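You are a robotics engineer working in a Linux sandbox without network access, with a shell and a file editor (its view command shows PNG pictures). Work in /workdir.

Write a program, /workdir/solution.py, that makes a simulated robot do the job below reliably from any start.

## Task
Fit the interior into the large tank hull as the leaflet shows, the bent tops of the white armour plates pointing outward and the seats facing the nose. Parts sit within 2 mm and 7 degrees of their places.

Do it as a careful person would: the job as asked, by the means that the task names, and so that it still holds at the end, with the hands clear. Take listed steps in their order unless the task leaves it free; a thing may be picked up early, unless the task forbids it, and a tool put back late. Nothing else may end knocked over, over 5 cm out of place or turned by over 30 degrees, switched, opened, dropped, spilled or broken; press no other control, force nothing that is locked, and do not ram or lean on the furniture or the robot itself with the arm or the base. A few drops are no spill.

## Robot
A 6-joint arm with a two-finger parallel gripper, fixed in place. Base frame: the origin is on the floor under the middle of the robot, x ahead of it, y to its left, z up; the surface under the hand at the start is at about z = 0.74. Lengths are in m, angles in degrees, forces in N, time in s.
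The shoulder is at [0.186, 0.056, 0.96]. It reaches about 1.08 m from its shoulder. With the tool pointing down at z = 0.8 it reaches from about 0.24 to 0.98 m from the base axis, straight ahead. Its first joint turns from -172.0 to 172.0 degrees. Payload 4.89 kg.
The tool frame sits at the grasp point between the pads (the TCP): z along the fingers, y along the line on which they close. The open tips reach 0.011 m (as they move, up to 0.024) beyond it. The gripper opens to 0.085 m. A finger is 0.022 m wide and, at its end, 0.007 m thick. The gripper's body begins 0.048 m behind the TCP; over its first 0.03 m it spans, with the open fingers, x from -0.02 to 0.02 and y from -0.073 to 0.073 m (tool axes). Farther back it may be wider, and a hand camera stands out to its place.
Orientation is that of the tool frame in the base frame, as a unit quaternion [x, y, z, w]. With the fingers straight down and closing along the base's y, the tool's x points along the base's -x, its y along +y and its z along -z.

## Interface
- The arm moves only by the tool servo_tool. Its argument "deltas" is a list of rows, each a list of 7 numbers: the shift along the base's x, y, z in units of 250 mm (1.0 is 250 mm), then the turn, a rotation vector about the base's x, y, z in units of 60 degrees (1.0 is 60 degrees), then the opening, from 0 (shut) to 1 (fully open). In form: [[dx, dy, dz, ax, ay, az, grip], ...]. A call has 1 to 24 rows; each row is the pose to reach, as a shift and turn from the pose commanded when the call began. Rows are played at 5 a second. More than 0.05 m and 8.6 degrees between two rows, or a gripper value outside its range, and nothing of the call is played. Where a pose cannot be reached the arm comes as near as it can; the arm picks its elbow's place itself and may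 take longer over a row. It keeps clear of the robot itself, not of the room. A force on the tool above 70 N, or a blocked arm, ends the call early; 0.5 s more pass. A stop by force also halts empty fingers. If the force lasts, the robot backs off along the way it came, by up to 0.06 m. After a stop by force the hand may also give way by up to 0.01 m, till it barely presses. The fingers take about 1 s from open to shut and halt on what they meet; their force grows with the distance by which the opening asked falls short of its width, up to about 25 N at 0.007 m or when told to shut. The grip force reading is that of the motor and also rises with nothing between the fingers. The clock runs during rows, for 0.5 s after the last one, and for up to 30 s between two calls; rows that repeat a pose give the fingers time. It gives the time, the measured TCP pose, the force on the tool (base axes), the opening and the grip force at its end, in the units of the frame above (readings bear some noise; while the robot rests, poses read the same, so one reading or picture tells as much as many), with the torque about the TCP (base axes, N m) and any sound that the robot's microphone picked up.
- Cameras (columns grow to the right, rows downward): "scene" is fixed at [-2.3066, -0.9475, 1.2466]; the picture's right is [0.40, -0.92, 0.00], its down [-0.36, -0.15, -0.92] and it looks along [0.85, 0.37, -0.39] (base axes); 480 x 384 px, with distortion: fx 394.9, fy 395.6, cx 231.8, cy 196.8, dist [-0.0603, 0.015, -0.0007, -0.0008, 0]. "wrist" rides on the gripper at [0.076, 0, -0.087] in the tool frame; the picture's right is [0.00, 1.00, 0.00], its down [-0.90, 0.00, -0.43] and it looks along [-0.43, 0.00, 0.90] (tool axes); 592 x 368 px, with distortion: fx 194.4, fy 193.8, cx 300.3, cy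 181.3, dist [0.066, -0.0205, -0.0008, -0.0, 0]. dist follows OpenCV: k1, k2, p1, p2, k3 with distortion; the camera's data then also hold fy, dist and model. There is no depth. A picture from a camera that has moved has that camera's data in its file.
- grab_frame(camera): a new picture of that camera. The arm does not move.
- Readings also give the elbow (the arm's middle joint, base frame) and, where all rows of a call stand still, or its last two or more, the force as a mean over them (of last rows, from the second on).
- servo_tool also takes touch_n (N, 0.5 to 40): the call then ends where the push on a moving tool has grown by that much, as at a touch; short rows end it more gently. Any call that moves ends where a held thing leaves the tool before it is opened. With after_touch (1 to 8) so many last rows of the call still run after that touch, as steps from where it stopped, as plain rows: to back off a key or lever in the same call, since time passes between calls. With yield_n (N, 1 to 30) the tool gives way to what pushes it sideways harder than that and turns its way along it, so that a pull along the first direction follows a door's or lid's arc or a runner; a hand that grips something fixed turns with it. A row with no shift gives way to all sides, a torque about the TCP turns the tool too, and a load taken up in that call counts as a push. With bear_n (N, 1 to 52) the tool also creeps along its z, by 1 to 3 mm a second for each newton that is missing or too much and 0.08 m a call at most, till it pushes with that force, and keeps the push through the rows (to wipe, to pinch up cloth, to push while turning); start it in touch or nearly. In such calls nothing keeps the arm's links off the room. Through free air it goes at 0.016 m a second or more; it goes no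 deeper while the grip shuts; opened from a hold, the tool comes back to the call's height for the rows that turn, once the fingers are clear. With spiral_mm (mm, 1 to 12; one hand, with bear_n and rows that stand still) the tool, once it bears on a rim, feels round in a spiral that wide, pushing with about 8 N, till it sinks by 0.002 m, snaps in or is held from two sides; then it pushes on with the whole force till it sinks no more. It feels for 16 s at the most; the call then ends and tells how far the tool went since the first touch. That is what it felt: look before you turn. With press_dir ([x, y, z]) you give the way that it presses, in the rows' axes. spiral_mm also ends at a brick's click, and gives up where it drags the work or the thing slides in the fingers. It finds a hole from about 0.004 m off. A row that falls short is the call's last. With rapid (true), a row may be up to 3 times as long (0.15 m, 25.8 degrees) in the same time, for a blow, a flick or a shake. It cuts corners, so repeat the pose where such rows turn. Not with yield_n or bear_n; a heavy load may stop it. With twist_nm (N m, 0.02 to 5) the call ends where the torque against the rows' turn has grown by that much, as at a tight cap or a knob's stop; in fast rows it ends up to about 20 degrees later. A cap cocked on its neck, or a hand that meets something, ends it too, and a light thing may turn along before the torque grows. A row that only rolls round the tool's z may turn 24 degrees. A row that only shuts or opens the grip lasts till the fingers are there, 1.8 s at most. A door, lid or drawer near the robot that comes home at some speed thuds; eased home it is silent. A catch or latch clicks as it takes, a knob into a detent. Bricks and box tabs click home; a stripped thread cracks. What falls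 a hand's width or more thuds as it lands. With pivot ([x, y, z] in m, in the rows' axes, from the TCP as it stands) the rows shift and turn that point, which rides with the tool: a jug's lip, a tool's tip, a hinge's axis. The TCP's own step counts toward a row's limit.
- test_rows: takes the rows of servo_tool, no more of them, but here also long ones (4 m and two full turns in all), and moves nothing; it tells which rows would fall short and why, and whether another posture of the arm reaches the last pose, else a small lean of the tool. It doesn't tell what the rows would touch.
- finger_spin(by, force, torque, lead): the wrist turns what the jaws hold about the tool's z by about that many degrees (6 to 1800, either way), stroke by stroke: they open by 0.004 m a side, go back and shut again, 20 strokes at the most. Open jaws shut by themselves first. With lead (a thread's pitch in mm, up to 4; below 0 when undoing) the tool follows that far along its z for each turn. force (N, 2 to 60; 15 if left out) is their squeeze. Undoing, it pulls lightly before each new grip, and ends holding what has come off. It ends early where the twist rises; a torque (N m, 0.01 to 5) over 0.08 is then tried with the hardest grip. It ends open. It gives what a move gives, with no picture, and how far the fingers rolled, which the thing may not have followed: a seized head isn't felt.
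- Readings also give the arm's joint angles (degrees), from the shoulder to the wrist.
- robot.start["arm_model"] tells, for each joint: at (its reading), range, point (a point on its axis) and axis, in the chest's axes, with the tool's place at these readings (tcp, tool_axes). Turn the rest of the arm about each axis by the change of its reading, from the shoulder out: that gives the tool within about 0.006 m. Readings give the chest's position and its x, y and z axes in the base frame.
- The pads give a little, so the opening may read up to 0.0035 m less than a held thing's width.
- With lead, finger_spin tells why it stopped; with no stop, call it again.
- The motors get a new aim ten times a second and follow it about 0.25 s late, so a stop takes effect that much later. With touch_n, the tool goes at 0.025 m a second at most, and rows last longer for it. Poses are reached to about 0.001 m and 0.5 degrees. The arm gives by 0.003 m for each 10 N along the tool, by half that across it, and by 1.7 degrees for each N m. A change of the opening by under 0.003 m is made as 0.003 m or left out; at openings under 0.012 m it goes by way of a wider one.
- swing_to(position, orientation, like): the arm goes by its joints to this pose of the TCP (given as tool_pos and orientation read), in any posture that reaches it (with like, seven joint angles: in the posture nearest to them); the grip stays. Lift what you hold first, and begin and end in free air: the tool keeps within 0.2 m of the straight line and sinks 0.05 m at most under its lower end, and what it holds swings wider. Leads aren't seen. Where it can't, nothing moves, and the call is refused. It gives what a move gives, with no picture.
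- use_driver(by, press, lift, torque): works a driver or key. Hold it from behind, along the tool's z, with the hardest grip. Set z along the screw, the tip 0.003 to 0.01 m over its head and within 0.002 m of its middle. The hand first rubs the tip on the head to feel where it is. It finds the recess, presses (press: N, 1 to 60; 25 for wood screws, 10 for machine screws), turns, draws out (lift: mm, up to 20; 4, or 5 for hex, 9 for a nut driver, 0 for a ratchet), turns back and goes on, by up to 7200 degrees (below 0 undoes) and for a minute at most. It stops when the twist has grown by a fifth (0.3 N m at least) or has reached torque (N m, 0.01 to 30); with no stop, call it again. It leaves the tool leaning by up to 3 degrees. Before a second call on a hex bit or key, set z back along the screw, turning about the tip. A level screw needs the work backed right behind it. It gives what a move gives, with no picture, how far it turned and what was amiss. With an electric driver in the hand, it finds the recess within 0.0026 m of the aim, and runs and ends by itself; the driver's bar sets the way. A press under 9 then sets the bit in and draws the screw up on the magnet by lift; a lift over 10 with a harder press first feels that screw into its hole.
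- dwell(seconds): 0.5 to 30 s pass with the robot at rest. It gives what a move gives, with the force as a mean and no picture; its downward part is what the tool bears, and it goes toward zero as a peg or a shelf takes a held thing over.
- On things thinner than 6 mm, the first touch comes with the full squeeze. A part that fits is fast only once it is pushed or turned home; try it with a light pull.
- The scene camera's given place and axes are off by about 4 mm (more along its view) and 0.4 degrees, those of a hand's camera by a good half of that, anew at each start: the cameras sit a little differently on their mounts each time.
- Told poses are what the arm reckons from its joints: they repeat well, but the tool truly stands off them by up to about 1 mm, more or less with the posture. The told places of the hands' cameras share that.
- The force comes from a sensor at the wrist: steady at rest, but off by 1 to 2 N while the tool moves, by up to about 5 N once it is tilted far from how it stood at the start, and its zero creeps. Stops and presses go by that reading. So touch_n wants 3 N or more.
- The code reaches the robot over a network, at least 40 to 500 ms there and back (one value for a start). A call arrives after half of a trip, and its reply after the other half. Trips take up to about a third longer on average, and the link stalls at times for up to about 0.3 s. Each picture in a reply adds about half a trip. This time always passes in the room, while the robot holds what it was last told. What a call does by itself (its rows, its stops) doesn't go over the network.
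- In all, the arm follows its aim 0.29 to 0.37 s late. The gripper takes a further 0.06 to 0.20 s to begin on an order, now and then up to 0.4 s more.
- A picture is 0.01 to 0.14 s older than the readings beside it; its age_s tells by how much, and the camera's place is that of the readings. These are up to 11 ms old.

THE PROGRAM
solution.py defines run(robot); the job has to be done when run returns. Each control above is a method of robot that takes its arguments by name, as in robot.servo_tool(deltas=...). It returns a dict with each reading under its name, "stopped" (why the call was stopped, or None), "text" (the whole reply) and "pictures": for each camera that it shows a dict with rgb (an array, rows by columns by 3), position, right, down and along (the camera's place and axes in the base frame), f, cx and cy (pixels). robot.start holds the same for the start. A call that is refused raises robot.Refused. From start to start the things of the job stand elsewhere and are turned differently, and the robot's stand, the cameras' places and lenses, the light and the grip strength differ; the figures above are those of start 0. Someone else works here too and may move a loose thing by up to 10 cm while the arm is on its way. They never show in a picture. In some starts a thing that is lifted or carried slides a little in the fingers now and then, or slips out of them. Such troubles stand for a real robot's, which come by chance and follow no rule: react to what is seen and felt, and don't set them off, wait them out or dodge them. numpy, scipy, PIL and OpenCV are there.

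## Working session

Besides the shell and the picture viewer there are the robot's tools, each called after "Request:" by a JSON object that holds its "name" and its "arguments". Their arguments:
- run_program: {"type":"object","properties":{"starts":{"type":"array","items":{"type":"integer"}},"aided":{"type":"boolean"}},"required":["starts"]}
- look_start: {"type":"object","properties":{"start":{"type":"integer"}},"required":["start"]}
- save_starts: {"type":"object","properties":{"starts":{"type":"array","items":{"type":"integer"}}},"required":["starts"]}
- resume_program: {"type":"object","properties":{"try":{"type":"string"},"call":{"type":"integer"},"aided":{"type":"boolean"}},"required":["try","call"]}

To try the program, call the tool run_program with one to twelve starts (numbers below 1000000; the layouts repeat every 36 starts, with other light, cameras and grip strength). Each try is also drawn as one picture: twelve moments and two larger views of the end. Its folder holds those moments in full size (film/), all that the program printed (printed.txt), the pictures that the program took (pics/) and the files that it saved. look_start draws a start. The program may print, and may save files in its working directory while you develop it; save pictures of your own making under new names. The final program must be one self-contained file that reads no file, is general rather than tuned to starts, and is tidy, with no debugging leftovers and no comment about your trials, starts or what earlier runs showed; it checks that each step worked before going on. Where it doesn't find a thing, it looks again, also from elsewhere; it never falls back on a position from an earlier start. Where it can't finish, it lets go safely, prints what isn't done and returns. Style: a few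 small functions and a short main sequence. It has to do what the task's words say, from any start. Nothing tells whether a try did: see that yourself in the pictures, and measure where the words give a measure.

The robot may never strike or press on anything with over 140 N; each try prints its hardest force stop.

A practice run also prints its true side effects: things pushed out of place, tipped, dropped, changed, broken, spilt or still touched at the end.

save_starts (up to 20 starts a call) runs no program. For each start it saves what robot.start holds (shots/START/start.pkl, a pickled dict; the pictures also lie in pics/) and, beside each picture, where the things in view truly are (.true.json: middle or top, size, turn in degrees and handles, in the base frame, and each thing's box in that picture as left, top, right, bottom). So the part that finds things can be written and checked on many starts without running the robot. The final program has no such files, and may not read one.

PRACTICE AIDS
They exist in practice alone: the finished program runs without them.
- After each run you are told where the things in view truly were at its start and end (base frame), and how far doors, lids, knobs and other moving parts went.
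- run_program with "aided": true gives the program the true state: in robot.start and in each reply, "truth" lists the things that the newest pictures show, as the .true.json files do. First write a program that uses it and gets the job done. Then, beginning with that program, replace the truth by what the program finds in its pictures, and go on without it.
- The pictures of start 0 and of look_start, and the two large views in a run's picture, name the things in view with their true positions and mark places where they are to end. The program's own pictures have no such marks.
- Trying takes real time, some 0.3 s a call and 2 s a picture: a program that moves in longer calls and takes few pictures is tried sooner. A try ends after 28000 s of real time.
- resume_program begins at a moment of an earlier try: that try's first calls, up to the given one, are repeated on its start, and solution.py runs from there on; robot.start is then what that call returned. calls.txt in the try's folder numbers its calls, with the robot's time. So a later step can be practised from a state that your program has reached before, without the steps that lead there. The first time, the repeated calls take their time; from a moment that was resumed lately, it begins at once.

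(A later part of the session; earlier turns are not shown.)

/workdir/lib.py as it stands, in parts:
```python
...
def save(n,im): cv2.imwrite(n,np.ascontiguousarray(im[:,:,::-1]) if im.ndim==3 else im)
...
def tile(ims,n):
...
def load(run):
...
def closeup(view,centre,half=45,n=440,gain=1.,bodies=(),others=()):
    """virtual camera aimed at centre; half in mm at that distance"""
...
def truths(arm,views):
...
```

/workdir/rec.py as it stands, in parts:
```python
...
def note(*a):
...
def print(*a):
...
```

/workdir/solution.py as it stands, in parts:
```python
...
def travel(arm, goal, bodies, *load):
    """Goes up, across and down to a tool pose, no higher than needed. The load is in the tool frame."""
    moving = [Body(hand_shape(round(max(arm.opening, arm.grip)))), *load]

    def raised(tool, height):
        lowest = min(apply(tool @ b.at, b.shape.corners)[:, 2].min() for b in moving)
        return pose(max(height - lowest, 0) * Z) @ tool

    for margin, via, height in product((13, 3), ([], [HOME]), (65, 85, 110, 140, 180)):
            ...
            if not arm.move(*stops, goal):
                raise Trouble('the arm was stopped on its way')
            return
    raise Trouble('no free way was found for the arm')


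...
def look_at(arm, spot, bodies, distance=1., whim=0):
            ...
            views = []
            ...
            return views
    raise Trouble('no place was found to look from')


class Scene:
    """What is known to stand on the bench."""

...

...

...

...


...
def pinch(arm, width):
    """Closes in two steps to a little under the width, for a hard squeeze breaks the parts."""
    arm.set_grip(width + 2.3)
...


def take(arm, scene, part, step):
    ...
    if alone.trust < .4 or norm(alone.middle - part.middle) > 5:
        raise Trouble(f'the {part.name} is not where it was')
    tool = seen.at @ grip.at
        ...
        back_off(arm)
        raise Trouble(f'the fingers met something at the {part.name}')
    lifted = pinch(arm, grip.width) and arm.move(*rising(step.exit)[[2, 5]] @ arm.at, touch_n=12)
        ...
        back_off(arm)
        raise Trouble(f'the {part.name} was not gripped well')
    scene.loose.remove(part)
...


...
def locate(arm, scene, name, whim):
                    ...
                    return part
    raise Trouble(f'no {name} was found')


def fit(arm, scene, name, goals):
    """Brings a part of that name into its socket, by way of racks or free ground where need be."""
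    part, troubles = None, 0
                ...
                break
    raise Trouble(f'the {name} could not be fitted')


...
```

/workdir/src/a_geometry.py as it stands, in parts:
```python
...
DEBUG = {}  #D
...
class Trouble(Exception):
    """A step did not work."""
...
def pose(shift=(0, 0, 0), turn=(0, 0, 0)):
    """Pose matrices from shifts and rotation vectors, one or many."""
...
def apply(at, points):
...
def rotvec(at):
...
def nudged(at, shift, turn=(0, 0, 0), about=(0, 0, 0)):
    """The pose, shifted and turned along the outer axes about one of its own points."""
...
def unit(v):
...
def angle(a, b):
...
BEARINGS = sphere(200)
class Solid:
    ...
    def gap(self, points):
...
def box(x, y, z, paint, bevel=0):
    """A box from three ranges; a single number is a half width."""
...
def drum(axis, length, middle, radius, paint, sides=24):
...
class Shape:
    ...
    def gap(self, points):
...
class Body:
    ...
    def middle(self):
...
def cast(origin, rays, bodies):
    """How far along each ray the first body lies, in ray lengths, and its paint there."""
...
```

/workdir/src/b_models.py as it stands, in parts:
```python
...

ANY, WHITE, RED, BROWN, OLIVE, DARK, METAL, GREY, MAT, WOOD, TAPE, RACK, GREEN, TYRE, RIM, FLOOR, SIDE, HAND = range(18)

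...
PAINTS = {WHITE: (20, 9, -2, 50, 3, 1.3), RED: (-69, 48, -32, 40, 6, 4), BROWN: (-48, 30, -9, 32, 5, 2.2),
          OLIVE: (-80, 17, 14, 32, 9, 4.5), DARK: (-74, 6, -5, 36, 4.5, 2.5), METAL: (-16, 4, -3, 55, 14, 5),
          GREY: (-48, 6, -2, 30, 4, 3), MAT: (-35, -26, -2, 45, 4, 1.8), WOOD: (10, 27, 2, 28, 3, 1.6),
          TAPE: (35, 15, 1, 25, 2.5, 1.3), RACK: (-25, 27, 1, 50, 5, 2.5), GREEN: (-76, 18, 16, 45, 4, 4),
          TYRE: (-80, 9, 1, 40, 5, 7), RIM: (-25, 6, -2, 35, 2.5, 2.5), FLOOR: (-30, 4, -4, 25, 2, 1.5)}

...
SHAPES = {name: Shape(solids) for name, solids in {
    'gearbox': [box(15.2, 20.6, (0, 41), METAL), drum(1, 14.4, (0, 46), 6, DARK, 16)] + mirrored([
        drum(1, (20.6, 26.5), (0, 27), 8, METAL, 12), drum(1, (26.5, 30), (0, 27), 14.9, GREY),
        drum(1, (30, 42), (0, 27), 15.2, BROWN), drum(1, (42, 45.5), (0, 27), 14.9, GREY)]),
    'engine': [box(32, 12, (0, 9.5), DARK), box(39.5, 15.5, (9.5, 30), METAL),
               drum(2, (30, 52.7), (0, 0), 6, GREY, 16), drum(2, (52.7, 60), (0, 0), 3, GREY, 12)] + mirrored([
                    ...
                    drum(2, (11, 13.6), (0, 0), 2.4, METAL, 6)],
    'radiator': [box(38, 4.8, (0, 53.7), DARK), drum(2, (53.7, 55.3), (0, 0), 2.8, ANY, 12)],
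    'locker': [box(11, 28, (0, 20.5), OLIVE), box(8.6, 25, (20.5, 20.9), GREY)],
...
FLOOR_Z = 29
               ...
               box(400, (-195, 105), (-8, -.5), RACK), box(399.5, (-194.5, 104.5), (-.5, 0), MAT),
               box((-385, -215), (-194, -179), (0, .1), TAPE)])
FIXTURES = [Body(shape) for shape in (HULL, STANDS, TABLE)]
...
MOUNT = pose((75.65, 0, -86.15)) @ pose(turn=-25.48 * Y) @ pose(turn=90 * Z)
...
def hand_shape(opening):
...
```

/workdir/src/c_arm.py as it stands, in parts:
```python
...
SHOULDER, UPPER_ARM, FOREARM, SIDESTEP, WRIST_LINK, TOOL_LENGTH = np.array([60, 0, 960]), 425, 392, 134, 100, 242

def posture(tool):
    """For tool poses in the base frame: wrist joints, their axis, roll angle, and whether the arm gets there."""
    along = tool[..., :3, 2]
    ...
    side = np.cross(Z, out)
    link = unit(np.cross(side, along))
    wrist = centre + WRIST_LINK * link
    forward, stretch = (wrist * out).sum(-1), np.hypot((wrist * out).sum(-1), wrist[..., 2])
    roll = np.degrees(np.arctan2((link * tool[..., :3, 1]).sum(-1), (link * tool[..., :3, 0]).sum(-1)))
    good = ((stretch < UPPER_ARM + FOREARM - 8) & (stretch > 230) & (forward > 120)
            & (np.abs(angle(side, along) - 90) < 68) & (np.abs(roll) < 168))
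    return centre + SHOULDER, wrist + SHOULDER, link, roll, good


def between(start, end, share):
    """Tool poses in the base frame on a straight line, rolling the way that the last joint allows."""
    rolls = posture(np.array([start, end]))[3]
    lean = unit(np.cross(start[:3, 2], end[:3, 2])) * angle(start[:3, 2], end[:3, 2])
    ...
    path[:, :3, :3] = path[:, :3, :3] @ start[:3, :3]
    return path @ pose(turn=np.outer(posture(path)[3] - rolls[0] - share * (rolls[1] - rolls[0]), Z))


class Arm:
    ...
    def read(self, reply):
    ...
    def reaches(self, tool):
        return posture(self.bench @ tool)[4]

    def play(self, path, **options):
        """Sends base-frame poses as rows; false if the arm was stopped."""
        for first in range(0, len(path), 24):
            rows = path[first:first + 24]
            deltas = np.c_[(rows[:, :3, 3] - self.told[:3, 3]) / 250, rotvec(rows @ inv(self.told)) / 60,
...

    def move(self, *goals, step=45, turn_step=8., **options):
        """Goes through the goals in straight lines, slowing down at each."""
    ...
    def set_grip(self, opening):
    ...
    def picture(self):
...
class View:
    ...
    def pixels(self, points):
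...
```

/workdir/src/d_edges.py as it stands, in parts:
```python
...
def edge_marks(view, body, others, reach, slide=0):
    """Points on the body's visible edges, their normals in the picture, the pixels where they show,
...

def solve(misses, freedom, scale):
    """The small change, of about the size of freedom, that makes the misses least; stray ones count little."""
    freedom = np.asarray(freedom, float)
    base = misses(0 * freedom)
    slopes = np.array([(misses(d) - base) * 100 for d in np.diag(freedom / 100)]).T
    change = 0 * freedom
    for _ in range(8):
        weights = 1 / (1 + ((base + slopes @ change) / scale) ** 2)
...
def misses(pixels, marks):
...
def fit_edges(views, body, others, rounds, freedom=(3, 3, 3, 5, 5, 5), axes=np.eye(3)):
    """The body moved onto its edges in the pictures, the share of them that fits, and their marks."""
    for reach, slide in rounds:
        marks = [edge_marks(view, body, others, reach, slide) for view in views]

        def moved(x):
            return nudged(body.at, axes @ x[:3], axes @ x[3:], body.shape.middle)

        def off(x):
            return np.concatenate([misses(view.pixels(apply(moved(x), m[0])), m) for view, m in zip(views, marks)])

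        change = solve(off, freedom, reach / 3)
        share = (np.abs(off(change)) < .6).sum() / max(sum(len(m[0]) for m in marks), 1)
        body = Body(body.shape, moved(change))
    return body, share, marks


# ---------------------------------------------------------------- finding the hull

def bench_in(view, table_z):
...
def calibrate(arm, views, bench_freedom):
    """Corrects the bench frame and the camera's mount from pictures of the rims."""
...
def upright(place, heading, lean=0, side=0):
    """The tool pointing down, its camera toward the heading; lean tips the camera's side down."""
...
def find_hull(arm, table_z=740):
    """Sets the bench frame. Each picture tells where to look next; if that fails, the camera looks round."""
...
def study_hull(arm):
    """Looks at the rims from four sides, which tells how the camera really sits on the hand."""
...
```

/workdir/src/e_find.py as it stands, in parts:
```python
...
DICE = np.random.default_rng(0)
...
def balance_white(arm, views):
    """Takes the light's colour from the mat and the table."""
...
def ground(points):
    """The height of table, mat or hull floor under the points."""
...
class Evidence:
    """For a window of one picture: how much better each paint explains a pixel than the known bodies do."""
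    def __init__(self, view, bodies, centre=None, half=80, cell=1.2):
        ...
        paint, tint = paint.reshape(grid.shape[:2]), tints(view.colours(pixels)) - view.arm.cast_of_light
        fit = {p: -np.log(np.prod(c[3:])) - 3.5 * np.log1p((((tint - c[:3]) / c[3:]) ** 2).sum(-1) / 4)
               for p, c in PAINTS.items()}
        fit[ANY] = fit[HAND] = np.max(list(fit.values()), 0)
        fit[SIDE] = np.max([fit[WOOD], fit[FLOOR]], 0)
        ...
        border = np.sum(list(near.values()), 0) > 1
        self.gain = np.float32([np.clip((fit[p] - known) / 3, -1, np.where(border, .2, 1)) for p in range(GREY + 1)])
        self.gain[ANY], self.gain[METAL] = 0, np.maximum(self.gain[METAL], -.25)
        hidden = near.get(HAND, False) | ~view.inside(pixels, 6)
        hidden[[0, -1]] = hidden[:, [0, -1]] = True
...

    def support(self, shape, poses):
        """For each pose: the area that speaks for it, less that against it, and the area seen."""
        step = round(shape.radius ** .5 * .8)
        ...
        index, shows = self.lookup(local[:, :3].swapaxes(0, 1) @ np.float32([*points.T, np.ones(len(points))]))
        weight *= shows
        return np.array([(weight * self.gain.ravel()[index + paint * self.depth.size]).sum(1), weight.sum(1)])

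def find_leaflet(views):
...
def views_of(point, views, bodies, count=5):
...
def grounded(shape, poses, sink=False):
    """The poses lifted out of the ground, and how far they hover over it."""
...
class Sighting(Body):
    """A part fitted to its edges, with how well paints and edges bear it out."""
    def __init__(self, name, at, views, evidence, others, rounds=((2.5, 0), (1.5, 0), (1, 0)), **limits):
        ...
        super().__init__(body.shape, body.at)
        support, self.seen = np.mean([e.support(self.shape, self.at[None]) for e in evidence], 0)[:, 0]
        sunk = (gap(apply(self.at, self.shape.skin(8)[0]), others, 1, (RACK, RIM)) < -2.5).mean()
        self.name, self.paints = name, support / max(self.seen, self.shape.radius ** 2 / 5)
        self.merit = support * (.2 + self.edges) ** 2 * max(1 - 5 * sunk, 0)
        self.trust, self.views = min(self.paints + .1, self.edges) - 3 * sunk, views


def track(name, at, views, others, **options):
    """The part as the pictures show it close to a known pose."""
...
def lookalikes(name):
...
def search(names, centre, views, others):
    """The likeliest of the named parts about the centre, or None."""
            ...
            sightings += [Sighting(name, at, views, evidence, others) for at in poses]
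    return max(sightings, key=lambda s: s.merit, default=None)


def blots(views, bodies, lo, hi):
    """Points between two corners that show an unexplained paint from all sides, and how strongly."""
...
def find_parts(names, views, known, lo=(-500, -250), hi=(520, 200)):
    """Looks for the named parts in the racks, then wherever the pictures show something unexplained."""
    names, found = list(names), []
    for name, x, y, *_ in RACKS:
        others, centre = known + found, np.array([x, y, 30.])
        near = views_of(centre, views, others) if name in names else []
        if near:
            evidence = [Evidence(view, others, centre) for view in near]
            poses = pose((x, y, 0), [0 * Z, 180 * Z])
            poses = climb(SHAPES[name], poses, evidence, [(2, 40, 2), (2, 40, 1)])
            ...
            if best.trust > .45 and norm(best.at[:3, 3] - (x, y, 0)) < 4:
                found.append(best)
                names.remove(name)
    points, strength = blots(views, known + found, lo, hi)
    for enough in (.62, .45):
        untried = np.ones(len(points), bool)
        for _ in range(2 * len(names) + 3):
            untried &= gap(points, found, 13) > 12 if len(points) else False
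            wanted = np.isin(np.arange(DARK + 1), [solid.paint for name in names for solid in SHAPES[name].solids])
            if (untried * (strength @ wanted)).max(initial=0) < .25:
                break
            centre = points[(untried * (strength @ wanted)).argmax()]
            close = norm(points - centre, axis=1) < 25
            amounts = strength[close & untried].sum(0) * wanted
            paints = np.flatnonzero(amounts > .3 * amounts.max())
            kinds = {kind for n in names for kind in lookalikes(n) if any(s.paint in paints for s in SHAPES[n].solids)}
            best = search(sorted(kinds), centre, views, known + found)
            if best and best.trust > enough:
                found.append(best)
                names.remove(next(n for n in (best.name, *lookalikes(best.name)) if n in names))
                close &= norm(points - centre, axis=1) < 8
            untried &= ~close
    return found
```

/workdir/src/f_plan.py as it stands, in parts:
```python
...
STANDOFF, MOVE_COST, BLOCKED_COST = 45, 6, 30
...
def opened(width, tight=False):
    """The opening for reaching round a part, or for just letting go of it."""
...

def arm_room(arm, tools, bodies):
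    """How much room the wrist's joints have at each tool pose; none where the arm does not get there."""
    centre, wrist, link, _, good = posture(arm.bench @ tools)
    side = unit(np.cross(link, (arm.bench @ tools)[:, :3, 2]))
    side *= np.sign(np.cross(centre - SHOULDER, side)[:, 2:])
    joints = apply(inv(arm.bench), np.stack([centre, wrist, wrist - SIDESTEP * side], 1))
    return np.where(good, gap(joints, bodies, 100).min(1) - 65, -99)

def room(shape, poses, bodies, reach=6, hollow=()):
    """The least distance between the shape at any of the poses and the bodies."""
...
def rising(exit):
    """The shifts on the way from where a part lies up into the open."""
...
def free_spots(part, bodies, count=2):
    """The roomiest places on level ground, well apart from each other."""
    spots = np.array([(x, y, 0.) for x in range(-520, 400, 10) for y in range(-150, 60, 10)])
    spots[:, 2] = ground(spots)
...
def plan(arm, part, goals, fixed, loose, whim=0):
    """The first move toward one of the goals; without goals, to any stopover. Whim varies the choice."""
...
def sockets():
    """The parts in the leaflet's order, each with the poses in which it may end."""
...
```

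```bash
cd /workdir && cut -d' ' -f3- runs/013_start4/notes.txt | cut -c1-260
```

```text
0 -65 1 J5 90.00 165.00 would fall short: row 10, 11, 12, 13, 14 (row 10: the arm would meet the robot's body; short by 0.0 m and 17.0 degrees; another posture of the arm reaches the last pose)
0 -65 -1 J5 90.00 -165.00 would fall short: row 5, 6, 7, 8, 9, 10, 11, 12, 13, 14 (row 5: the arm would meet the robot's body; short by 0.0 m and 4.0 degrees; another posture of the arm reaches the last pose)
0 -55 1 J5 90.00 165.00 every row is in reach
0 -55 -1 J5 90.00 -165.00 every row is in reach
0 -45 1 J5 90.00 165.00 every row is in reach
0 -45 -1 J5 90.00 -165.00 every row is in reach
0 -35 1 J5 90.00 165.00 every row is in reach
0 -35 -1 J5 90.00 -165.00 every row is in reach
0 35 1 J5 90.00 165.00 every row is in reach
0 35 -1 J5 90.00 -165.00 would fall short: row 13, 14 (row 13: joint 6 at its end (1 is at the shoulder); short by 0.001 m and 30.0 degrees; another posture of the arm reaches the last pose)
0 45 1 J5 90.00 165.00 every row is in reach
0 45 -1 J5 90.00 -165.00 would fall short: row 13, 14 (row 13: joint 6 at its end (1 is at the shoulder); short by 0.001 m and 28.0 degrees; another posture of the arm reaches the last pose)
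0 55 1 J5 90.00 165.00 every row is in reach
0 55 -1 J5 90.00 -165.00 would fall short: row 12, 13, 14 (row 12: joint 6 at its end (1 is at the shoulder); short by 0.001 m and 37.0 degrees; another posture of the arm reaches the last pose)
0 65 1 J5 90.00 165.00 every row is in reach
0 65 -1 J5 90.00 -165.00 would fall short: row 11, 12, 13, 14 (row 11: joint 6 at its end (1 is at the shoulder); short by 0.001 m and 43.0 degrees; another posture of the arm reaches the last pose)
45 -55 1 J5 90.00 165.00 every row is in reach
45 -55 -1 J5 90.00 -165.00 every row is in reach
45 -45 1 J5 90.00 165.00 every row is in reach
45 -45 -1 J5 90.00 -165.00 every row is in reach
45 -35 1 J5 90.00 165.00 every row is in reach
45 -35 -1 J5 90.00 -165.00 every row is in reach
45 35 1 J5 90.00 165.00 every row is in reach
45 35 -1 J5 90.00 -165.00 would fall short: row 13, 14 (row 13: joint 6 at its end (1 is at the shoulder); short by 0.001 m and 39.0 degrees; another posture of the arm reaches the last pose)
45 45 1 J5 90.00 165.00 every row is in reach
45 45 -1 J5 90.00 -165.00 would fall short: row 13, 14 (row 13: joint 6 at its end (1 is at the shoulder); short by 0.002 m and 38.0 degrees; another posture of the arm reaches the last pose)
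45 55 1 J5 90.00 165.00 every row is in reach
45 55 -1 J5 90.00 -165.00 would fall short: row 13, 14 (row 13: joint 6 at its end (1 is at the shoulder); short by 0.001 m and 38.0 degrees; another posture of the arm reaches the last pose)
-45 -55 1 J5 90.00 165.00 every row is in reach
-45 -55 -1 J5 90.00 -165.00 would fall short: row 14 (row 14: joint 6 at its end (1 is at the shoulder); short by 0.002 m and 14.0 degrees; another posture of the arm reaches the last pose)
-45 -45 1 J5 90.00 165.00 every row is in reach
-45 -45 -1 J5 90.00 -165.00 would fall short: row 14 (row 14: joint 6 at its end (1 is at the shoulder); short by 0.001 m and 15.0 degrees; another posture of the arm reaches the last pose)
-45 -35 1 J5 90.00 165.00 every row is in reach
-45 -35 -1 J5 90.00 -165.00 would fall short: row 14 (row 14: joint 6 at its end (1 is at the shoulder); short by 0.001 m and 16.0 degrees; another posture of the arm reaches the last pose)
-45 35 1 J5 90.00 165.00 every row is in reach
-45 35 -1 J5 90.00 -165.00 would fall short: row 14 (row 14: joint 6 at its end (1 is at the shoulder); short by 0.001 m and 15.0 degrees; another posture of the arm reaches the last pose)
-45 45 1 J5 90.00 165.00 every row is in reach
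-45 45 -1 J5 90.00 -165.00 would fall short: row 14 (row 14: joint 6 at its end (1 is at the shoulder); short by 0.001 m and 14.0 degrees; another posture of the arm reaches the last pose)
-45 55 1 J5 90.00 165.00 every row is in reach
-45 55 -1 J5 90.00 -165.00 would fall short: row 14 (row 14: joint 6 at its end (1 is at the shoulder); short by 0.001 m and 12.0 degrees; another posture of the arm reaches the last pose)
cpu 0.81
```

```bash
cd /workdir && python3 - <<'E'
import re
def sub(f,a,b,n=1):
    s=open(f).read(); assert s.count(a)>=1,(f,a); open(f,'w').write(s.replace(a,b) if n==0 else s.replace(a,b,n))
f='src/b_models.py'
sub(f,"ANY, WHITE, RED, BROWN, OLIVE, DARK, METAL, GREY, MAT, WOOD, TAPE, RACK, GREEN, TYRE, RIM, FLOOR, SIDE, HAND = range(18)",
"(ANY, WHITE, RED, BROWN, OLIVE, DARK, METAL, BRASS, GREY,\n MAT, WOOD, TAPE, RACK, GREEN, TYRE, RIM, FLOOR, SIDE, HAND) = range(19)")
sub(f,"FLOOR: (-30, 4, -4, 25, 2, 1.5)}","FLOOR: (-30, 4, -4, 25, 2, 1.5),\n          BRASS: (0, 42, 18, 45, 16, 7)}")
sub(f,"drum(2, (53.7, 55.3), (0, 0), 2.8, ANY, 12)","drum(2, (53.7, 55.3), (0, 0), 2.8, BRASS, 12)")
sub(f,"""               box((-385, -215), (-194, -179), (0, .1), TAPE)])""","""               box((-385, -215), (-194, -179), (0, .1), TAPE), box((580, 900), (-100, 200), (-8, 45), ANY),
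               box((-800, -688), (-900, 600), (-40, 700), ANY), box((-700, 900), (520, 600), (-40, 700), ANY)])""")
f='src/c_arm.py'
sub(f,'''def posture(tool):
    """For tool poses in the base frame: wrist joints, their axis, roll angle, and whether the arm gets there."""''','''def posture(tool, slack=0):
    """For tool poses in the base frame: the wrist's three joints, the roll angle, and whether the arm gets there."""''')
sub(f,'''    link = unit(np.cross(side, along))
''','''    link, bend = unit(np.cross(side, along)), angle(side, along)
''')
sub(f,'''    good = ((stretch < UPPER_ARM + FOREARM - 8) & (stretch > 230) & (forward > 120)
            & (np.abs(angle(side, along) - 90) < 68) & (np.abs(roll) < 168))
    return centre + SHOULDER, wrist + SHOULDER, link, roll, good''','''    spare = np.min([UPPER_ARM + FOREARM - 11 - stretch, stretch - 230, forward - 120, bend - 25, 142 - bend,
                    165 - np.abs(roll)], 0)
    return np.stack([centre, wrist, wrist - SIDESTEP * side], -2) + SHOULDER, roll, spare + slack > 0''')
sub(f,"posture(np.array([start, end]))[3]","posture(np.array([start, end]))[1]")
sub(f,"posture(path)[3]","posture(path)[1]")
sub(f,"posture(self.bench @ tool)[4]","posture(self.bench @ tool)[2]")
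sub(f,"""        for first in range(0, len(path), 24):
            rows = path[first:first + 24]""","""        for first in range(0, len(path), 22):
            rows = path[first:first + 22]""")
f='src/d_edges.py'
sub(f,'''def solve(misses, freedom, scale):''','''def solve(misses, freedom, scale, guess=0):''')
sub(f,'''    base = misses(0 * freedom)
    slopes = np.array([(misses(d) - base) * 100 for d in np.diag(freedom / 100)]).T
    change = 0 * freedom
''','''    base, change = misses(guess + 0 * freedom), guess / freedom
    slopes = np.array([(misses(guess + d) - base) * 100 for d in np.diag(freedom / 100)]).T
    base = base - slopes @ change
''')
s=open(f).read()
a=s.index("    for reach, slide in rounds:\n        marks = [edge_marks"); b=s.index("# ---------------------------------------------------------------- finding the hull")
s=s[:a]+'''    def moved(x):
        return Body(body.shape, nudged(body.at, axes @ x[:3], axes @ x[3:], body.shape.middle))

    def off(x):
        return np.concatenate([misses(view.pixels(apply(moved(x).at, m[0])), m) for view, m in zip(views, marks)])

    change = np.zeros(6)
    for reach, slide in rounds:
        marks = [edge_marks(view, moved(change), others, reach, slide) for view in views]
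        change = solve(off, freedom, reach / 3, change)
    return moved(change), (np.abs(off(change)) < .6).sum() / max(sum(len(m[0]) for m in marks), 1), marks


'''+s[b:]
open(f,'w').write(s)
f='src/e_find.py'
sub(f,'''        fit = {p: -np.log(np.prod(c[3:])) - 3.5 * np.log1p((((tint - c[:3]) / c[3:]) ** 2).sum(-1) / 4)
               for p, c in PAINTS.items()}
''','''        misfit = {p: 3.5 * np.log1p((((tint - c[:3]) / c[3:]) ** 2).sum(-1) / 4) for p, c in PAINTS.items()}
        fit = {p: -np.log(np.prod(c[3:])) - misfit[p] for p, c in PAINTS.items()}
''')
sub(f,'''        self.gain = np.float32([np.clip((fit[p] - known) / 3, -1, np.where(border, .2, 1)) for p in range(GREY + 1)])
        self.gain[ANY], self.gain[METAL] = 0, np.maximum(self.gain[METAL], -.25)
''','''        self.gain = np.zeros((GREY + 1, *paint.shape), np.float32)
        for p in range(WHITE, GREY + 1):
            worst = np.clip(.8 - misfit[p] / 3, -.25 if p == METAL else -1, 0)
            self.gain[p] = np.clip((fit[p] - known) / 3, worst, np.where(border, .2, 1))
        self.gain[BRASS] = 15 * (np.minimum(misfit[DARK] - misfit[BRASS], 2) / 2).clip(-1)
''')
sub(f,'''        self.name, self.paints = name, support / max(self.seen, self.shape.radius ** 2 / 5)
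        self.merit = support * (.2 + self.edges) ** 2 * max(1 - 5 * sunk, 0)
        self.trust, self.views = min(self.paints + .1, self.edges) - 3 * sunk, views
''','''        support += .5 * self.seen * (ground(self.middle) == FLOOR_Z)
        self.name, self.views, self.paints = name, views, support / max(self.seen, self.shape.radius ** 2 / 5)
        self.merit = support * (.2 + self.edges) ** 2 * max(1 - 5 * sunk, 0) * (1.05 if self.at[2, 2] > .9 else 1)
        self.trust = min(self.paints + .1, self.edges) - 3 * sunk
''')
sub(f,'''    return max(sightings, key=lambda s: s.merit, default=None)
''','''    best = max(sightings, key=lambda s: s.merit, default=None)
    if best and best.name in ('radiator', 'locker', 'fan bulkhead', 'engine bulkhead'):
        flipped = nudged(best.at, 0, 180 * best.at[:3, 0], best.shape.middle)
        sightings.append(Sighting(best.name, flipped, views, evidence, others))
    return max(sightings, key=lambda s: s.merit, default=None)
''')
f='src/f_plan.py'
sub(f,'''def arm_room(arm, tools, bodies):
    """How much room the wrist's joints have at each tool pose; none where the arm does not get there."""
    centre, wrist, link, _, good = posture(arm.bench @ tools)
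    side = unit(np.cross(link, (arm.bench @ tools)[:, :3, 2]))
    side *= np.sign(np.cross(centre - SHOULDER, side)[:, 2:])
    joints = apply(inv(arm.bench), np.stack([centre, wrist, wrist - SIDESTEP * side], 1))
    return np.where(good, gap(joints, bodies, 100).min(1) - 65, -99)''','''def arm_room(arm, tools, bodies, slack=0):
    """How much room the wrist's joints have at each tool pose; none where the arm does not get there."""
    joints, _, good = posture(arm.bench @ tools, slack)
    return np.where(good, gap(apply(inv(arm.bench), joints), bodies, 120).min(1) - 72 + slack, -99)''')
sub(f,"for x in range(-520, 400, 10)","for x in range(-480, 400, 10)")
E
cat > src/g_do.py <<'E'


# ---------------------------------------------------------------- moving about and looking

HOME = upright((0, -120, 200), -90)

# Where the camera goes to see the whole bench: x, y, heading, lean.
ROUND = [(0, -190, -90, 0), (-200, -190, -90, 0), (-400, -190, -90, 0), (-400, 90, 90, 0), (-200, 90, 90, 0),
         (-120, 40, 90, -35), (120, 40, 90, -35), (0, 90, 90, 0), (200, 90, 90, 0), (400, 90, 90, 0),
         (400, -190, -90, 0), (200, -190, -90, 0)]


def travel(arm, goal, bodies, *load):
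    """Goes up, across and down to a tool pose, no higher than needed. The load is in the tool frame."""
    moving = [Body(hand_shape(round(max(arm.opening, arm.grip)))), *load]

    def raised(tool, height):
        lowest = min(apply(tool @ b.at, b.shape.corners)[:, 2].min() for b in moving)
        return pose(max(height - lowest, 0) * Z) @ tool

    for margin, via, height in product((13, 3), ([], [HOME]), (70, 90, 115, 145, 180)):
        stops = [raised(tool, height) for tool in (arm.at, *via, goal)]
        path = inv(arm.bench) @ np.vstack([
            between(arm.bench @ a, arm.bench @ b, np.linspace(0, 1, 16 + int(norm(a - b) / 20)))
            for a, b in zip(stops, stops[1:])])
        if (arm_room(arm, path, bodies, 7).min() > 0
                and all(room(b.shape, path @ b.at, bodies, 14) > margin for b in moving)):
            if not arm.move(*stops, goal):
                raise Trouble('the arm was stopped on its way')
            return
    raise Trouble('no free way was found for the arm')


def look_round(arm, bodies):
    views, base = [], inv(arm.bench)[:3, 3] * (1, 1, 0)
    changes = sorted(product(range(-90, 91, 15), (0, -10, 10, -20), range(0, 151, 30)), key=lambda c: np.abs(c).sum())
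    turn, tilt, back = np.array(changes).T
    for x, y, heading, lean in ROUND:
        tools = upright((0, 0, 0), heading + turn, lean + tilt)
        eyes = (x, y, 250) + DICE.uniform(-12, 12, 3) + np.outer(back, unit(base - (x, y, 0)))
        tools[:, :3, 3] = eyes - (tools @ MOUNT)[:, :3, 3]
        free = arm_room(arm, tools, bodies) > 10
        if free.any():
            travel(arm, tools[free.argmax()], bodies)
            views.append(arm.picture())
    return views


def look_at(arm, scene, target, whim=0):
    """Two pictures of a body, from either side of it."""
    heading, lean, far = np.array(list(product(range(0, 360, 20), (0, -20, 20, -35), (1, 1.25, 1.5)))).T
    sights = far[:, None, None] * np.array([(-70, -45, 155), (70, -45, 155)])
    tools = upright(target.middle, heading, lean)[:, None] @ MOUNT @ pose(-sights) @ inv(MOUNT)
    tools[..., :3, 3] -= (upright((0, 0, 0), heading, lean) @ MOUNT)[:, None, :3, 3]
    points, bodies = target.middle + 15 * BEARINGS[100::8], scene.bodies()
    cost = np.full(len(tools), np.inf)
    for k in np.flatnonzero(arm.reaches(tools).all(1)):
        hidden = np.mean([cast(eye, points - eye, scene.bodies(but=target))[0] < .9
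                          for eye in (tools[k] @ MOUNT)[:, :3, 3]])
        turning = abs(posture(arm.bench @ tools[k, 0])[1] - posture(arm.told)[1])
        cost[k] = 6 * hidden + abs(lean[k]) / 40 + 2 * far[k] + turning / 200 + whim * DICE.uniform()
    for k in np.argsort(cost)[:np.isfinite(cost).sum()]:
        if arm_room(arm, tools[k], bodies).min() > 5 and room(hand_shape(round(arm.grip)), tools[k], bodies, 19) > 18:
            views = []
            for tool in sorted(tools[k], key=lambda tool: norm(tool - arm.at)):
                travel(arm, tool, bodies)
                views.append(arm.picture())
            return views
    raise Trouble('no place was found to look from')


class Scene:
    """What is known to stand on the bench."""

    def __init__(self):
        self.fixtures, self.fitted, self.loose = list(FIXTURES), {}, []

    def fixed(self):
        return [*self.fixtures, *self.fitted.values()]

    def bodies(self, but=None):
        return [b for b in self.fixed() + self.loose if b is not but]

    def missing(self):
        names = Counter(name for name, _ in STEPS) - Counter(part.name for part in [*self.fitted.values(), *self.loose])
        return list(names.elements())

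    def survey(self, views):
        self.loose = []
        self.loose = find_parts(self.missing(), views, self.bodies())
        note('found', *self.loose)  #D

    def follow(self, part, views, closely=False):
        """Puts a loose part where new pictures show it, or forgets it if they don't."""
        self.loose.remove(part)
        rivals = [track(part.name, part.at, views, self.bodies())]
        rivals += filter(None, [closely and search(lookalikes(part.name), part.middle, views, self.bodies())])
        best = max(rivals, key=lambda rival: rival.merit)
        note('check', part, '->', *rivals)  #D
        if best.trust > .45 and norm(best.middle - part.middle) < 20:
            self.loose.append(best)
            return best


def set_up(arm):
    find_hull(arm)
    scene, views = Scene(), study_hull(arm)
    wide = look_round(arm, scene.bodies())
    calibrate(arm, views + wide, (5, 5, 1.5, 2))
    balance_white(arm, wide)
    scene.fixtures.append(find_leaflet(sorted(wide, key=lambda view: -view.at[1, 2])[:6]))
    scene.survey(wide)
    return scene


def inspect(arm, scene, part, whim):
    """Looks at a loose part and its neighbours from close by. Gives it anew, or None if it isn't there."""
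    views, spot = look_at(arm, scene, part, whim), part.middle
    for other in [p for p in scene.loose if p is not part and norm(p.middle - spot) < 90]:
        if len(views_of(other.middle, views, scene.bodies(but=other))) > 1:
            scene.follow(other, views)
    part = scene.follow(part, views, closely=True)
    if scene.missing():
        scene.loose += find_parts(scene.missing(), views, scene.bodies(), spot - 150, spot + 150)
    return part


def candidate(arm, scene, name, goal, whim):
    """The loose part to try next for a socket. If none is known, the whole bench is searched again."""
    for _ in range(3):
        count = Counter(part.name for part in scene.loose + list(scene.fitted.values()))
        parts = ([part for part in scene.loose if part.name == name]
                 or [part for part in scene.loose if part.name in lookalikes(name) and count[part.name] > 2])
        if parts:
            return min(parts, key=lambda part: norm(part.middle - goal.at[:3, 3]) * (1 + whim * DICE.uniform()))
        scene.survey(look_round(arm, scene.bodies()))
    raise Trouble(f'no {name} was found')


# ---------------------------------------------------------------- handling a part

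SQUEEZE = 3.2

# The limits for merely checking that a part is at a pose.
AS_IS = dict(rounds=((1.5, 0), (1, 0)), freedom=(.2, .2, .2, .4, .4, .4))

# The shifts that are tried in turn when a foot lands on a rim.
FEELERS = sorted((np.array([x, y, 0]) * .9 for x, y in product(range(-2, 3), repeat=2) if x * x + y * y < 6), key=norm)


def let_go(arm, opening):
    arm.set_grip(opening)
    arm.move(arm.at @ pose(-12 * Z), arm.at @ pose(-STANDOFF * Z), step=12)


def pinch(arm, width):
    """Closes in two steps to a little under the width, for a hard squeeze breaks the parts."""
    arm.set_grip(width + 2.3)
    if arm.opening < width + 3.3:
        arm.set_grip(width - SQUEEZE)
    return holds(arm, width)


def holds(arm, width):
    return abs(arm.opening - width) < 1.8


def reach_round(arm, scene, part, grip):
    """Brings the open fingers round the part. Gives it as a body in the tool frame."""
    arm.grip, others = opened(grip.width), scene.bodies(but=part)
    travel(arm, part.at @ grip.at @ pose(-STANDOFF * Z), scene.bodies())
    view = arm.picture()
    seen = track(part.name, part.at, [*part.views, view], others)
    alone = track(part.name, seen.at, [view], others, **AS_IS)
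    note('before', part, seen, alone)  #D
    if alone.trust < .35 or norm(seen.middle - part.middle) > 4:
        raise Trouble(f'the {part.name} is not where it was')
    tool = seen.at @ grip.at
    arm.move(tool @ pose(-30 * Z), tool, touch_n=4)
    short = (inv(arm.at) @ tool)[:3, 3]
    note('reached', short, arm.force)  #D
    if norm(short) > 2.5:
        let_go(arm, arm.grip)
        raise Trouble(f'the fingers met something at the {part.name}')
    return Body(part.shape, pose(short * (1, 0, 1)) @ inv(grip.at))


def in_hand(arm, scene, name, held):
    """The held part as a new picture shows it, in case it has slid in the fingers."""
    view, at, others = arm.picture(), arm.at @ held.at, scene.bodies()
    evidence = [Evidence(view, others, Body(held.shape, at).middle)]
    still = Sighting(name, at, [view], evidence, others, **AS_IS)
    starts = [pose(-drop * Z) @ arm.at @ pose(turn=turn * Y) @ held.at for drop in (0, 3, 7) for turn in (0, -8, 8)]
    slid = max((Sighting(name, start, [view], evidence, others, freedom=(1.5, .1, 1.5, .1, 3, .1), axes=arm.at[:3, :3])
                for start in starts), key=lambda seen: seen.edges)
    change = inv(arm.at) @ slid.at @ inv(held.at)  #D
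    note('in hand', still, slid, apply(change, held.middle[None])[0] - held.middle, rotvec(change)[1], arm.opening)  #D
    return Body(held.shape, inv(arm.at) @ slid.at) if slid.edges > still.edges + .15 else held


def lower(arm, held, station):
    """Lowers the part onto the station, feeling for the socket if it lands on the rim."""
    def over(height, shift=0 * X):
        return pose(height * Z + shift) @ station.at @ inv(held.at)

    def height():
        return (arm.at @ held.at - station.at)[2, 3]

    arm.move(over(62), over(station.depth + 4), touch_n=5)
    note('hover', (arm.at - over(station.depth + 4))[:3, 3])  #D
    if height() > station.depth + 12:
        return False
    for shift in FEELERS:
        arm.move(over(max(station.depth, height()) + 1.5, shift), step=4)
        arm.move(over(-2, shift), touch_n=4)
        note('landed', shift[:2], (arm.at @ held.at - station.at)[:3, 3], arm.force)  #D
        if 1.2 < height() < station.depth - 1:
            arm.move(over(-2, shift), touch_n=8)
            note('pushed', (arm.at @ held.at - station.at)[:3, 3], arm.force)  #D
        if height() < station.depth / 2 or not station.depth:
            return True
    return False


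def carry(arm, scene, name, held, step):
    """Lifts the gripped part and lowers it at the station. Gives its pose there."""
    lifted = arm.move(*rising(step.exit)[[2, 5]] @ arm.at, touch_n=12)
    note('lifted', lifted, step.grip.width, arm.opening, arm.force)  #D
    if not lifted:
        raise Trouble(f'the {name} could not be lifted')
    travel(arm, pose(70 * Z) @ step.station.at @ inv(held.at), scene.bodies(), held)
    held = in_hand(arm, scene, name, held)
    if not (holds(arm, step.grip.width) and lower(arm, held, step.station)):
        raise Trouble(f'the {name} did not go into its place')
    return arm.at @ held.at


def put_back(arm, scene, held, origin):
    """Lowers the held part where it was taken from."""
    if norm((arm.at - origin)[:2, 3]) > 3:
        arm.move(pose(25 * Z) @ arm.at, step=10)
        travel(arm, pose(70 * Z) @ origin, scene.bodies(), held)
    arm.move(origin, touch_n=4)


def transfer(arm, scene, part, step):
    """Takes the part to the step's station. If that fails, it is put back, or noted where it fell."""
    held, width = reach_round(arm, scene, part, step.grip), step.grip.width
    origin = arm.at
    if not pinch(arm, width):
        note('pinched', width, arm.opening)  #D
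        let_go(arm, opened(width))
        raise Trouble(f'the {part.name} was not gripped well')
    scene.loose.remove(part)
    try:
        part.at = carry(arm, scene, part.name, held, step)
    except Trouble:
        if holds(arm, width):
            put_back(arm, scene, held, origin)
        part.at = grounded(part.shape, (arm.at @ held.at)[None], sink=True)[0][0]
        raise
    finally:
        scene.loose.append(part)
        let_go(arm, opened(width, tight=True))


def seated(part, goals):
    """Whether the part stands in one of the goals, as far as pictures can tell."""
    return part.trust > .5 and any(norm(part.middle - Body(part.shape, goal.at).middle) < 2
                                   and norm(rotvec(part.at @ inv(goal.at))) < 6 for goal in goals)


def fit(arm, scene, name, goals):
    """Brings a part of that name into its socket, by way of racks or free ground where need be."""
    part, troubles = None, 0
    for _ in range(30):
        try:
            part = part if part in scene.loose else candidate(arm, scene, name, goals[0], troubles)
            part = inspect(arm, scene, part, troubles)
            if part and part.name == name and seated(part, goals):
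                return part
            if part:
                part = advance(arm, scene, part, goals * (part.name == name), troubles)
        except Trouble as trouble:
            print(trouble)
            troubles += 1
            if troubles > 5:
                break
    raise Trouble(f'the {name} could not be fitted')


def advance(arm, scene, part, goals, whim):
    """Moves the part a step toward its goals, or aside if it has none. Gives the part to look at next."""
    step = plan(arm, part, goals, scene.fixed(), [other for other in scene.loose if other is not part], whim)
    note('plan', part, DEBUG['chain'], step.exit, step.blocker)  #D
    if step.blocker:
        return step.blocker
    transfer(arm, scene, part, step)
    return part if goals else None


def run(robot):
    arm = Arm(robot)
    DEBUG['arm'] = arm  #D
    scene = set_up(arm)
    for number, (name, goals) in enumerate(STEPS):
        part = fit(arm, scene, name, goals)
        goal = min(goals, key=lambda goal: norm(goal.at - part.at))  #D
        note('SEATED', part, part.middle - Body(part.shape, goal.at).middle, rotvec(part.at @ inv(goal.at)))  #D
        scene.loose.remove(part)
        scene.fitted[number] = part
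    travel(arm, HOME, scene.bodies())
    arm.picture()  #D
E
python3 - <<'E'
f='/workdir/src/f_plan.py'
s=open(f).read()
s+='''

STEPS = list(sockets())
'''
open(f,'w').write(s)
E
(python3 tf.py 0 1 2 3 4 5 > o1.txt 2>&1 &); python3 tf.py 6 7 8 9 10 11 009_start17 > o2.txt 2>&1; sleep 5; cat o1.txt o2.txt
```

```text
[ 29. 138.  -8.] 2.0 [ 445.47 -516.4   747.1 ] -135.04     gearbox [-395. -179.   26.] d 1.2 tilt 13/0 paints 0.66 edges 0.66 BAD
008_start0 17 57s [1.8  1.67 0.51 0.71]
[-120.  177.   -8.] -10.0 [ 410.12 -621.77  747.64] -134.98     short plate [ 328. -169.    6.] d 690.8 tilt 90/90 paints 0.94 edges 0.87 BAD
008_start1 17 42s [1.26 2.81 0.55 0.68]
[ 65. 172.  -8.] -13.0 [ 445.98 -445.54  747.39] -135.0     MISSED seat [458.   4.  15.] 0
008_start2 16 58s [1.76 2.37 0.63 0.71]
[  2. 188.  -8.] 2.0 [ 516.24 -516.42  746.81] -134.99     gearbox [-394. -239.    9.] d 2.3 tilt 102/90 paints 0.49 edges 0.75 BAD
008_start3 17 57s [2.18 1.68 0.56 0.67]
[ 15. 180.  -8.] 9.0 [ 515.13 -587.42  747.34] -135.04 008_start4 17 40s [2.01 1.2  0.56 0.72]
[-57. 190.  -8.] 11.0 [ 374.71 -658.05  747.14] -135.01     short plate [-338. -189.    2.] d 4.8 tilt 77/90 paints 0.89 edges 0.98 BAD
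008_start5 17 38s [1.79 2.79 0.56 0.64]
[ 23. 185.  -8.] -0.0 [ 480.64 -550.88  746.8 ] -134.97     radiator [-335.   21.   27.] d 2.5 tilt 0/0 paints 0.86 edges 0.68 BAD
    radiator [-335.   75.   26.] d 3.3 tilt 1/0 paints 0.88 edges 0.74 BAD
008_start6 17 94s [2.1  2.82 0.49 0.52]
[  5. 188.  -8.] 7.0 [ 444.76 -586.76  747.63] -135.02 008_start7 17 51s [1.53 0.79 0.56 0.62]
[-22. 174.  -8.] -10.0 [ 409.76 -550.58  746.99] -135.0     radiator [-335.   75.   26.] d 2.9 tilt 1/0 paints 0.96 edges 0.69 BAD
008_start8 17 68s [2.42 2.03 0.5  0.59]
[ 37. 189.  -8.] -1.0 [ 480.58 -551.78  747.55] -135.01 008_start9 17 45s [1.57 1.16 0.55 0.72]
[-114.  180.   -8.] -2.0 [ 445.88 -515.73  746.99] -135.01 008_start10 17 65s [2.24 1.06 0.52 0.71]
[ -2. 167.  -8.] 9.0 [ 480.66 -552.    746.88] -135.0     short plate [  15. -201.    0.] d 6.6 tilt 71/80 paints 0.84 edges 0.69 BAD
008_start11 17 42s [2.3  0.99 0.57 0.62]
[-85. 174.  -8.] -2.0 [ 515.59 -516.53  747.44] -134.99 009_start17 17 54s [1.67 2.34 0.53 0.62]
```

```bash
cd /workdir && wc -l src/*.py && cat > t.py <<'E'
from tf import *
for r,name,c in (('008_start6','radiator',(-335,75,27)),('008_start0','gearbox',(-395,-179,26)),('008_start2','seat',(458,4,15))):
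    arm,views,log,extra=load(r); calibrate(arm,views[-14:],(5,5,1.5,2)); balance_white(arm,views[-10:]); V=views[-10:]
    T=[t for t in truths(arm,views) if t[0]==name and norm(t[1]-c)<15]; print(T)
    for k in range(3):
        s=search([name],np.array(c,float)+DICE.normal(size=3)*4,V,FIXTURES)
        if s: print(name,s.middle,angle(s.at[:3,2],Z),s.paints,s.edges,len(s.views))
    if name=='seat':
        P,S=blots(V,FIXTURES,(400,-50),(520,60)); print(len(P),S.max(0) if len(P) else 0)
        save('v/a.png',tile([closeup(v,c,bodies=[s] if s else [],n=330) for v in views_of(np.array(c,float),V,FIXTURES)],4))
E
python3 t.py
```

```text
  232 src/a_geometry.py
  100 src/b_models.py
  131 src/c_arm.py
  163 src/d_edges.py
  221 src/e_find.py
  203 src/f_plan.py
  313 src/g_do.py
 1363 total
[('radiator', array([-334.59,   76.15,   29.2 ]), 0.0, 0)]
radiator [-294.1   115.95   26.76] 148.68425592220834 0.66060007 0.35313001605136435 3
radiator [-333.86   72.28   28.02] 9.991344772008615 0.8277137 0.49132176234979974 4
radiator [-299.48  107.75   20.29] 85.1061332298378 0.6558285 0.2626788036410923 4
[('gearbox', array([-395.1 , -179.77,   26.9 ]), -88.0, 0)]
gearbox [-394.92 -179.05   26.14] 0.2675927353693406 0.6711227 0.7868769074262462 5
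gearbox [-394.92 -179.06   26.14] 0.3215682471786065 0.6749735 0.7842937276899541 5
gearbox [-394.91 -179.06   26.13] 0.31722323897089233 0.68027323 0.7796437659033079 5
[('seat', array([457.81,   3.87,  14.61]), 5.0, 0)]
seat [457.25   4.23  14.43] 0.5758218389550842 0.5084439 0.7741935483870968 4
seat [457.25   4.27  14.54] 0.4203992715920199 0.50590074 0.7727272727272727 4
seat [457.25   4.28  14.35] 0.4603804659485399 0.5128411 0.7976539589442815 4
147 [0.   0.34 0.   0.39 0.5  0.4 ]
```

View /workdir/v/a.png

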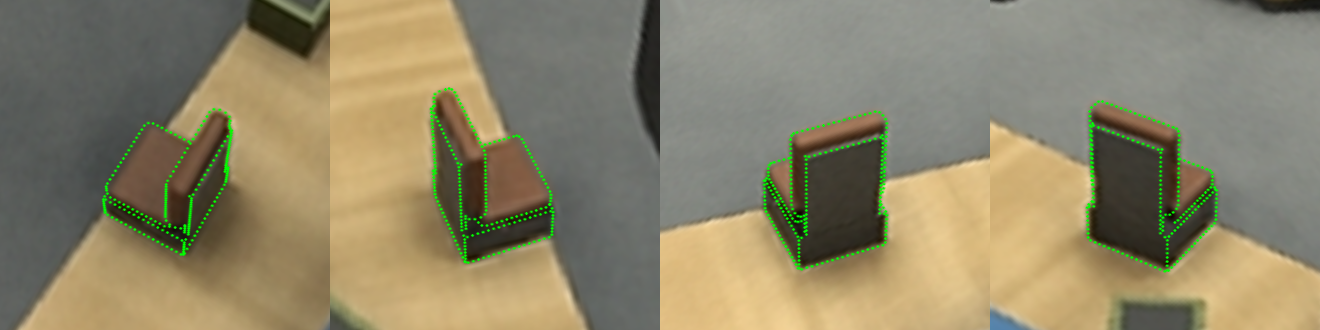

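```bash
cd /workdir && cat > ed.py <<'E'
def sub(f,a,b):
    f='/workdir/src/'+f if '/' not in f else f
    s=open(f).read(); assert s.count(a)==1,(f,s.count(a),a); open(f,'w').write(s.replace(a,b))
def cut(f,a,b,new):
    f='/workdir/src/'+f if '/' not in f else f
    s=open(f).read(); i=s.index(a); j=s.index(b,i) if b else len(s); open(f,'w').write(s[:i]+new+s[j:])
E
python3 - <<'E'
from ed import *
f='e_find.py'
sub(f,"        self.gain[BRASS] = 15 * (np.minimum(misfit[DARK] - misfit[BRASS], 2) / 2).clip(-1)\n","")
sub(f,'''    def support(self, shape, poses):
        """For each pose: the area that speaks for it, less that against it, and the area seen."""''','''    def support(self, shape, poses, stress=1):
        """For each pose: the area that speaks for it, less that against it, and the area seen.
        Brass, which alone tells a radiator's top, counts stress times."""''')
sub(f,"        weight *= shows\n","        weight *= shows * np.where(paint == BRASS, stress, 1)\n")
sub(f,"e.support(self.shape, self.at[None])","e.support(self.shape, self.at[None], 12)")
cut(f,"    points, strength = blots(views, known + found, lo, hi)",None,'''    points, strength = blots(views, known + found, lo, hi)
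    untried, doubtful = np.ones(len(points), bool), []
    for _ in range(2 * len(names) + 6 if len(points) else 0):
        wanted = np.isin(np.arange(DARK + 1), [solid.paint for name in names for solid in SHAPES[name].solids])
        promise = untried * (gap(points, found, 13) > 12) * (strength @ wanted)
        if promise.max() < .25:
            break
        centre = points[promise.argmax()]
        close = norm(points - centre, axis=1) < 25
        amounts = strength[close & untried].sum(0) * wanted
        paints = np.flatnonzero(amounts > .3 * amounts.max())
        kinds = {kind for n in names for kind in lookalikes(n) if any(s.paint in paints for s in SHAPES[n].solids)}
        best = search(sorted(kinds), centre, views, known + found)
        if best and best.trust > .62:
            accept(best)
            close &= norm(points - centre, axis=1) < 8
        elif best and best.trust > .3:
            doubtful.append(best)
        untried &= ~close
    for guess in sorted(doubtful, key=lambda guess: -guess.trust):
        if set(lookalikes(guess.name)) & set(names) and gap(guess.middle[None], found) > 3:
            tries = [search(lookalikes(guess.name), guess.middle, views, known + found) for _ in range(2)]
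            best = max(filter(None, tries), key=lambda sighting: sighting.merit, default=None)
            if best and best.trust > .45:
                accept(best)
    return found
''')
sub(f,'''    names, found = list(names), []
''','''    names, found = list(names), []

    def accept(part):
        found.append(part)
        names.remove(next(name for name in (part.name, *lookalikes(part.name)) if name in names))

''')
sub(f,'''                found.append(best)
                names.remove(name)
''','''                accept(best)
''')
E
(python3 tf.py 0 1 2 3 4 5 > o1.txt 2>&1 &); python3 tf.py 6 7 8 9 10 11 009_start17 > o2.txt 2>&1; sleep 5; cat o1.txt o2.txt
```

```text
[ 29. 138.  -8.] 2.0 [ 445.47 -516.4   747.1 ] -135.04     gearbox [-395. -179.   26.] d 1.2 tilt 13/0 paints 0.66 edges 0.66 BAD
008_start0 17 41s [1.8  1.67 0.5  0.71]
[-118.  175.   -8.] -9.0 [ 410.12 -621.77  747.64] -134.98     short plate [ 328. -169.    6.] d 690.8 tilt 90/90 paints 0.94 edges 0.87 BAD
008_start1 17 28s [1.26 1.   0.55 0.71]
[ 62. 173.  -8.] -13.0 [ 445.98 -445.54  747.39] -135.0 008_start2 17 42s [1.7  2.11 0.5  0.69]
[ 31. 225.  -8.] 13.0 [ 516.24 -516.42  746.81] -134.99     MISSED gearbox [-394. -237.   10.] 90
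008_start3 16 58s [2.17 1.25 0.56 0.64]
[ 17. 180.  -8.] 9.0 [ 515.13 -587.42  747.34] -135.04 008_start4 17 39s [2.4  3.63 0.56 0.71]
[-57. 190.  -8.] 11.0 [ 374.71 -658.05  747.14] -135.01     short plate [-338. -189.    2.] d 4.9 tilt 79/90 paints 0.88 edges 1.00 BAD
008_start5 17 31s [1.78 2.39 0.55 0.65]
[ 23. 185.  -8.] -0.0 [ 480.64 -550.88  746.8 ] -134.97     radiator [-335.   21.   27.] d 2.5 tilt 0/0 paints 0.68 edges 0.68 BAD
    radiator [-335.   75.   26.] d 3.3 tilt 1/0 paints 0.63 edges 0.74 BAD
008_start6 17 67s [2.17 1.46 0.48 0.52]
[  6. 187.  -8.] 7.0 [ 444.76 -586.76  747.63] -135.02     medium plate [-192. -196.   -1.] d 8.6 tilt 73/107 paints 0.90 edges 0.66 BAD
008_start7 17 30s [1.52 1.54 0.57 0.64]
[-21. 174.  -8.] -11.0 [ 409.76 -550.58  746.99] -135.0     radiator [-335.   75.   26.] d 3.0 tilt 0/0 paints 0.69 edges 0.70 BAD
008_start8 17 41s [2.45 2.32 0.48 0.61]
[ 39. 189.  -8.] -0.0 [ 480.58 -551.78  747.55] -135.01 008_start9 17 35s [1.57 0.92 0.56 0.72]
[-116.  176.   -8.] -4.0 [ 445.88 -515.73  746.99] -135.01     medium plate [  57. -121.   18.] d 8.2 tilt 63/63 paints 0.85 edges 0.74 BAD
008_start10 17 50s [2.24 3.02 0.52 0.71]
[  1. 168.  -8.] 10.0 [ 480.66 -552.    746.88] -135.0 008_start11 17 38s [2.28 1.06 0.56 0.62]
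[-84. 174.  -8.] -1.0 [ 515.59 -516.53  747.44] -134.99     medium plate [  87. -138.    8.] d 57.5 tilt 66/90 paints 0.63 edges 0.68 BAD
    MISSED short plate [  91. -138.   10.] 66
009_start17 17 37s [1.67 0.82 0.53 0.62]
```

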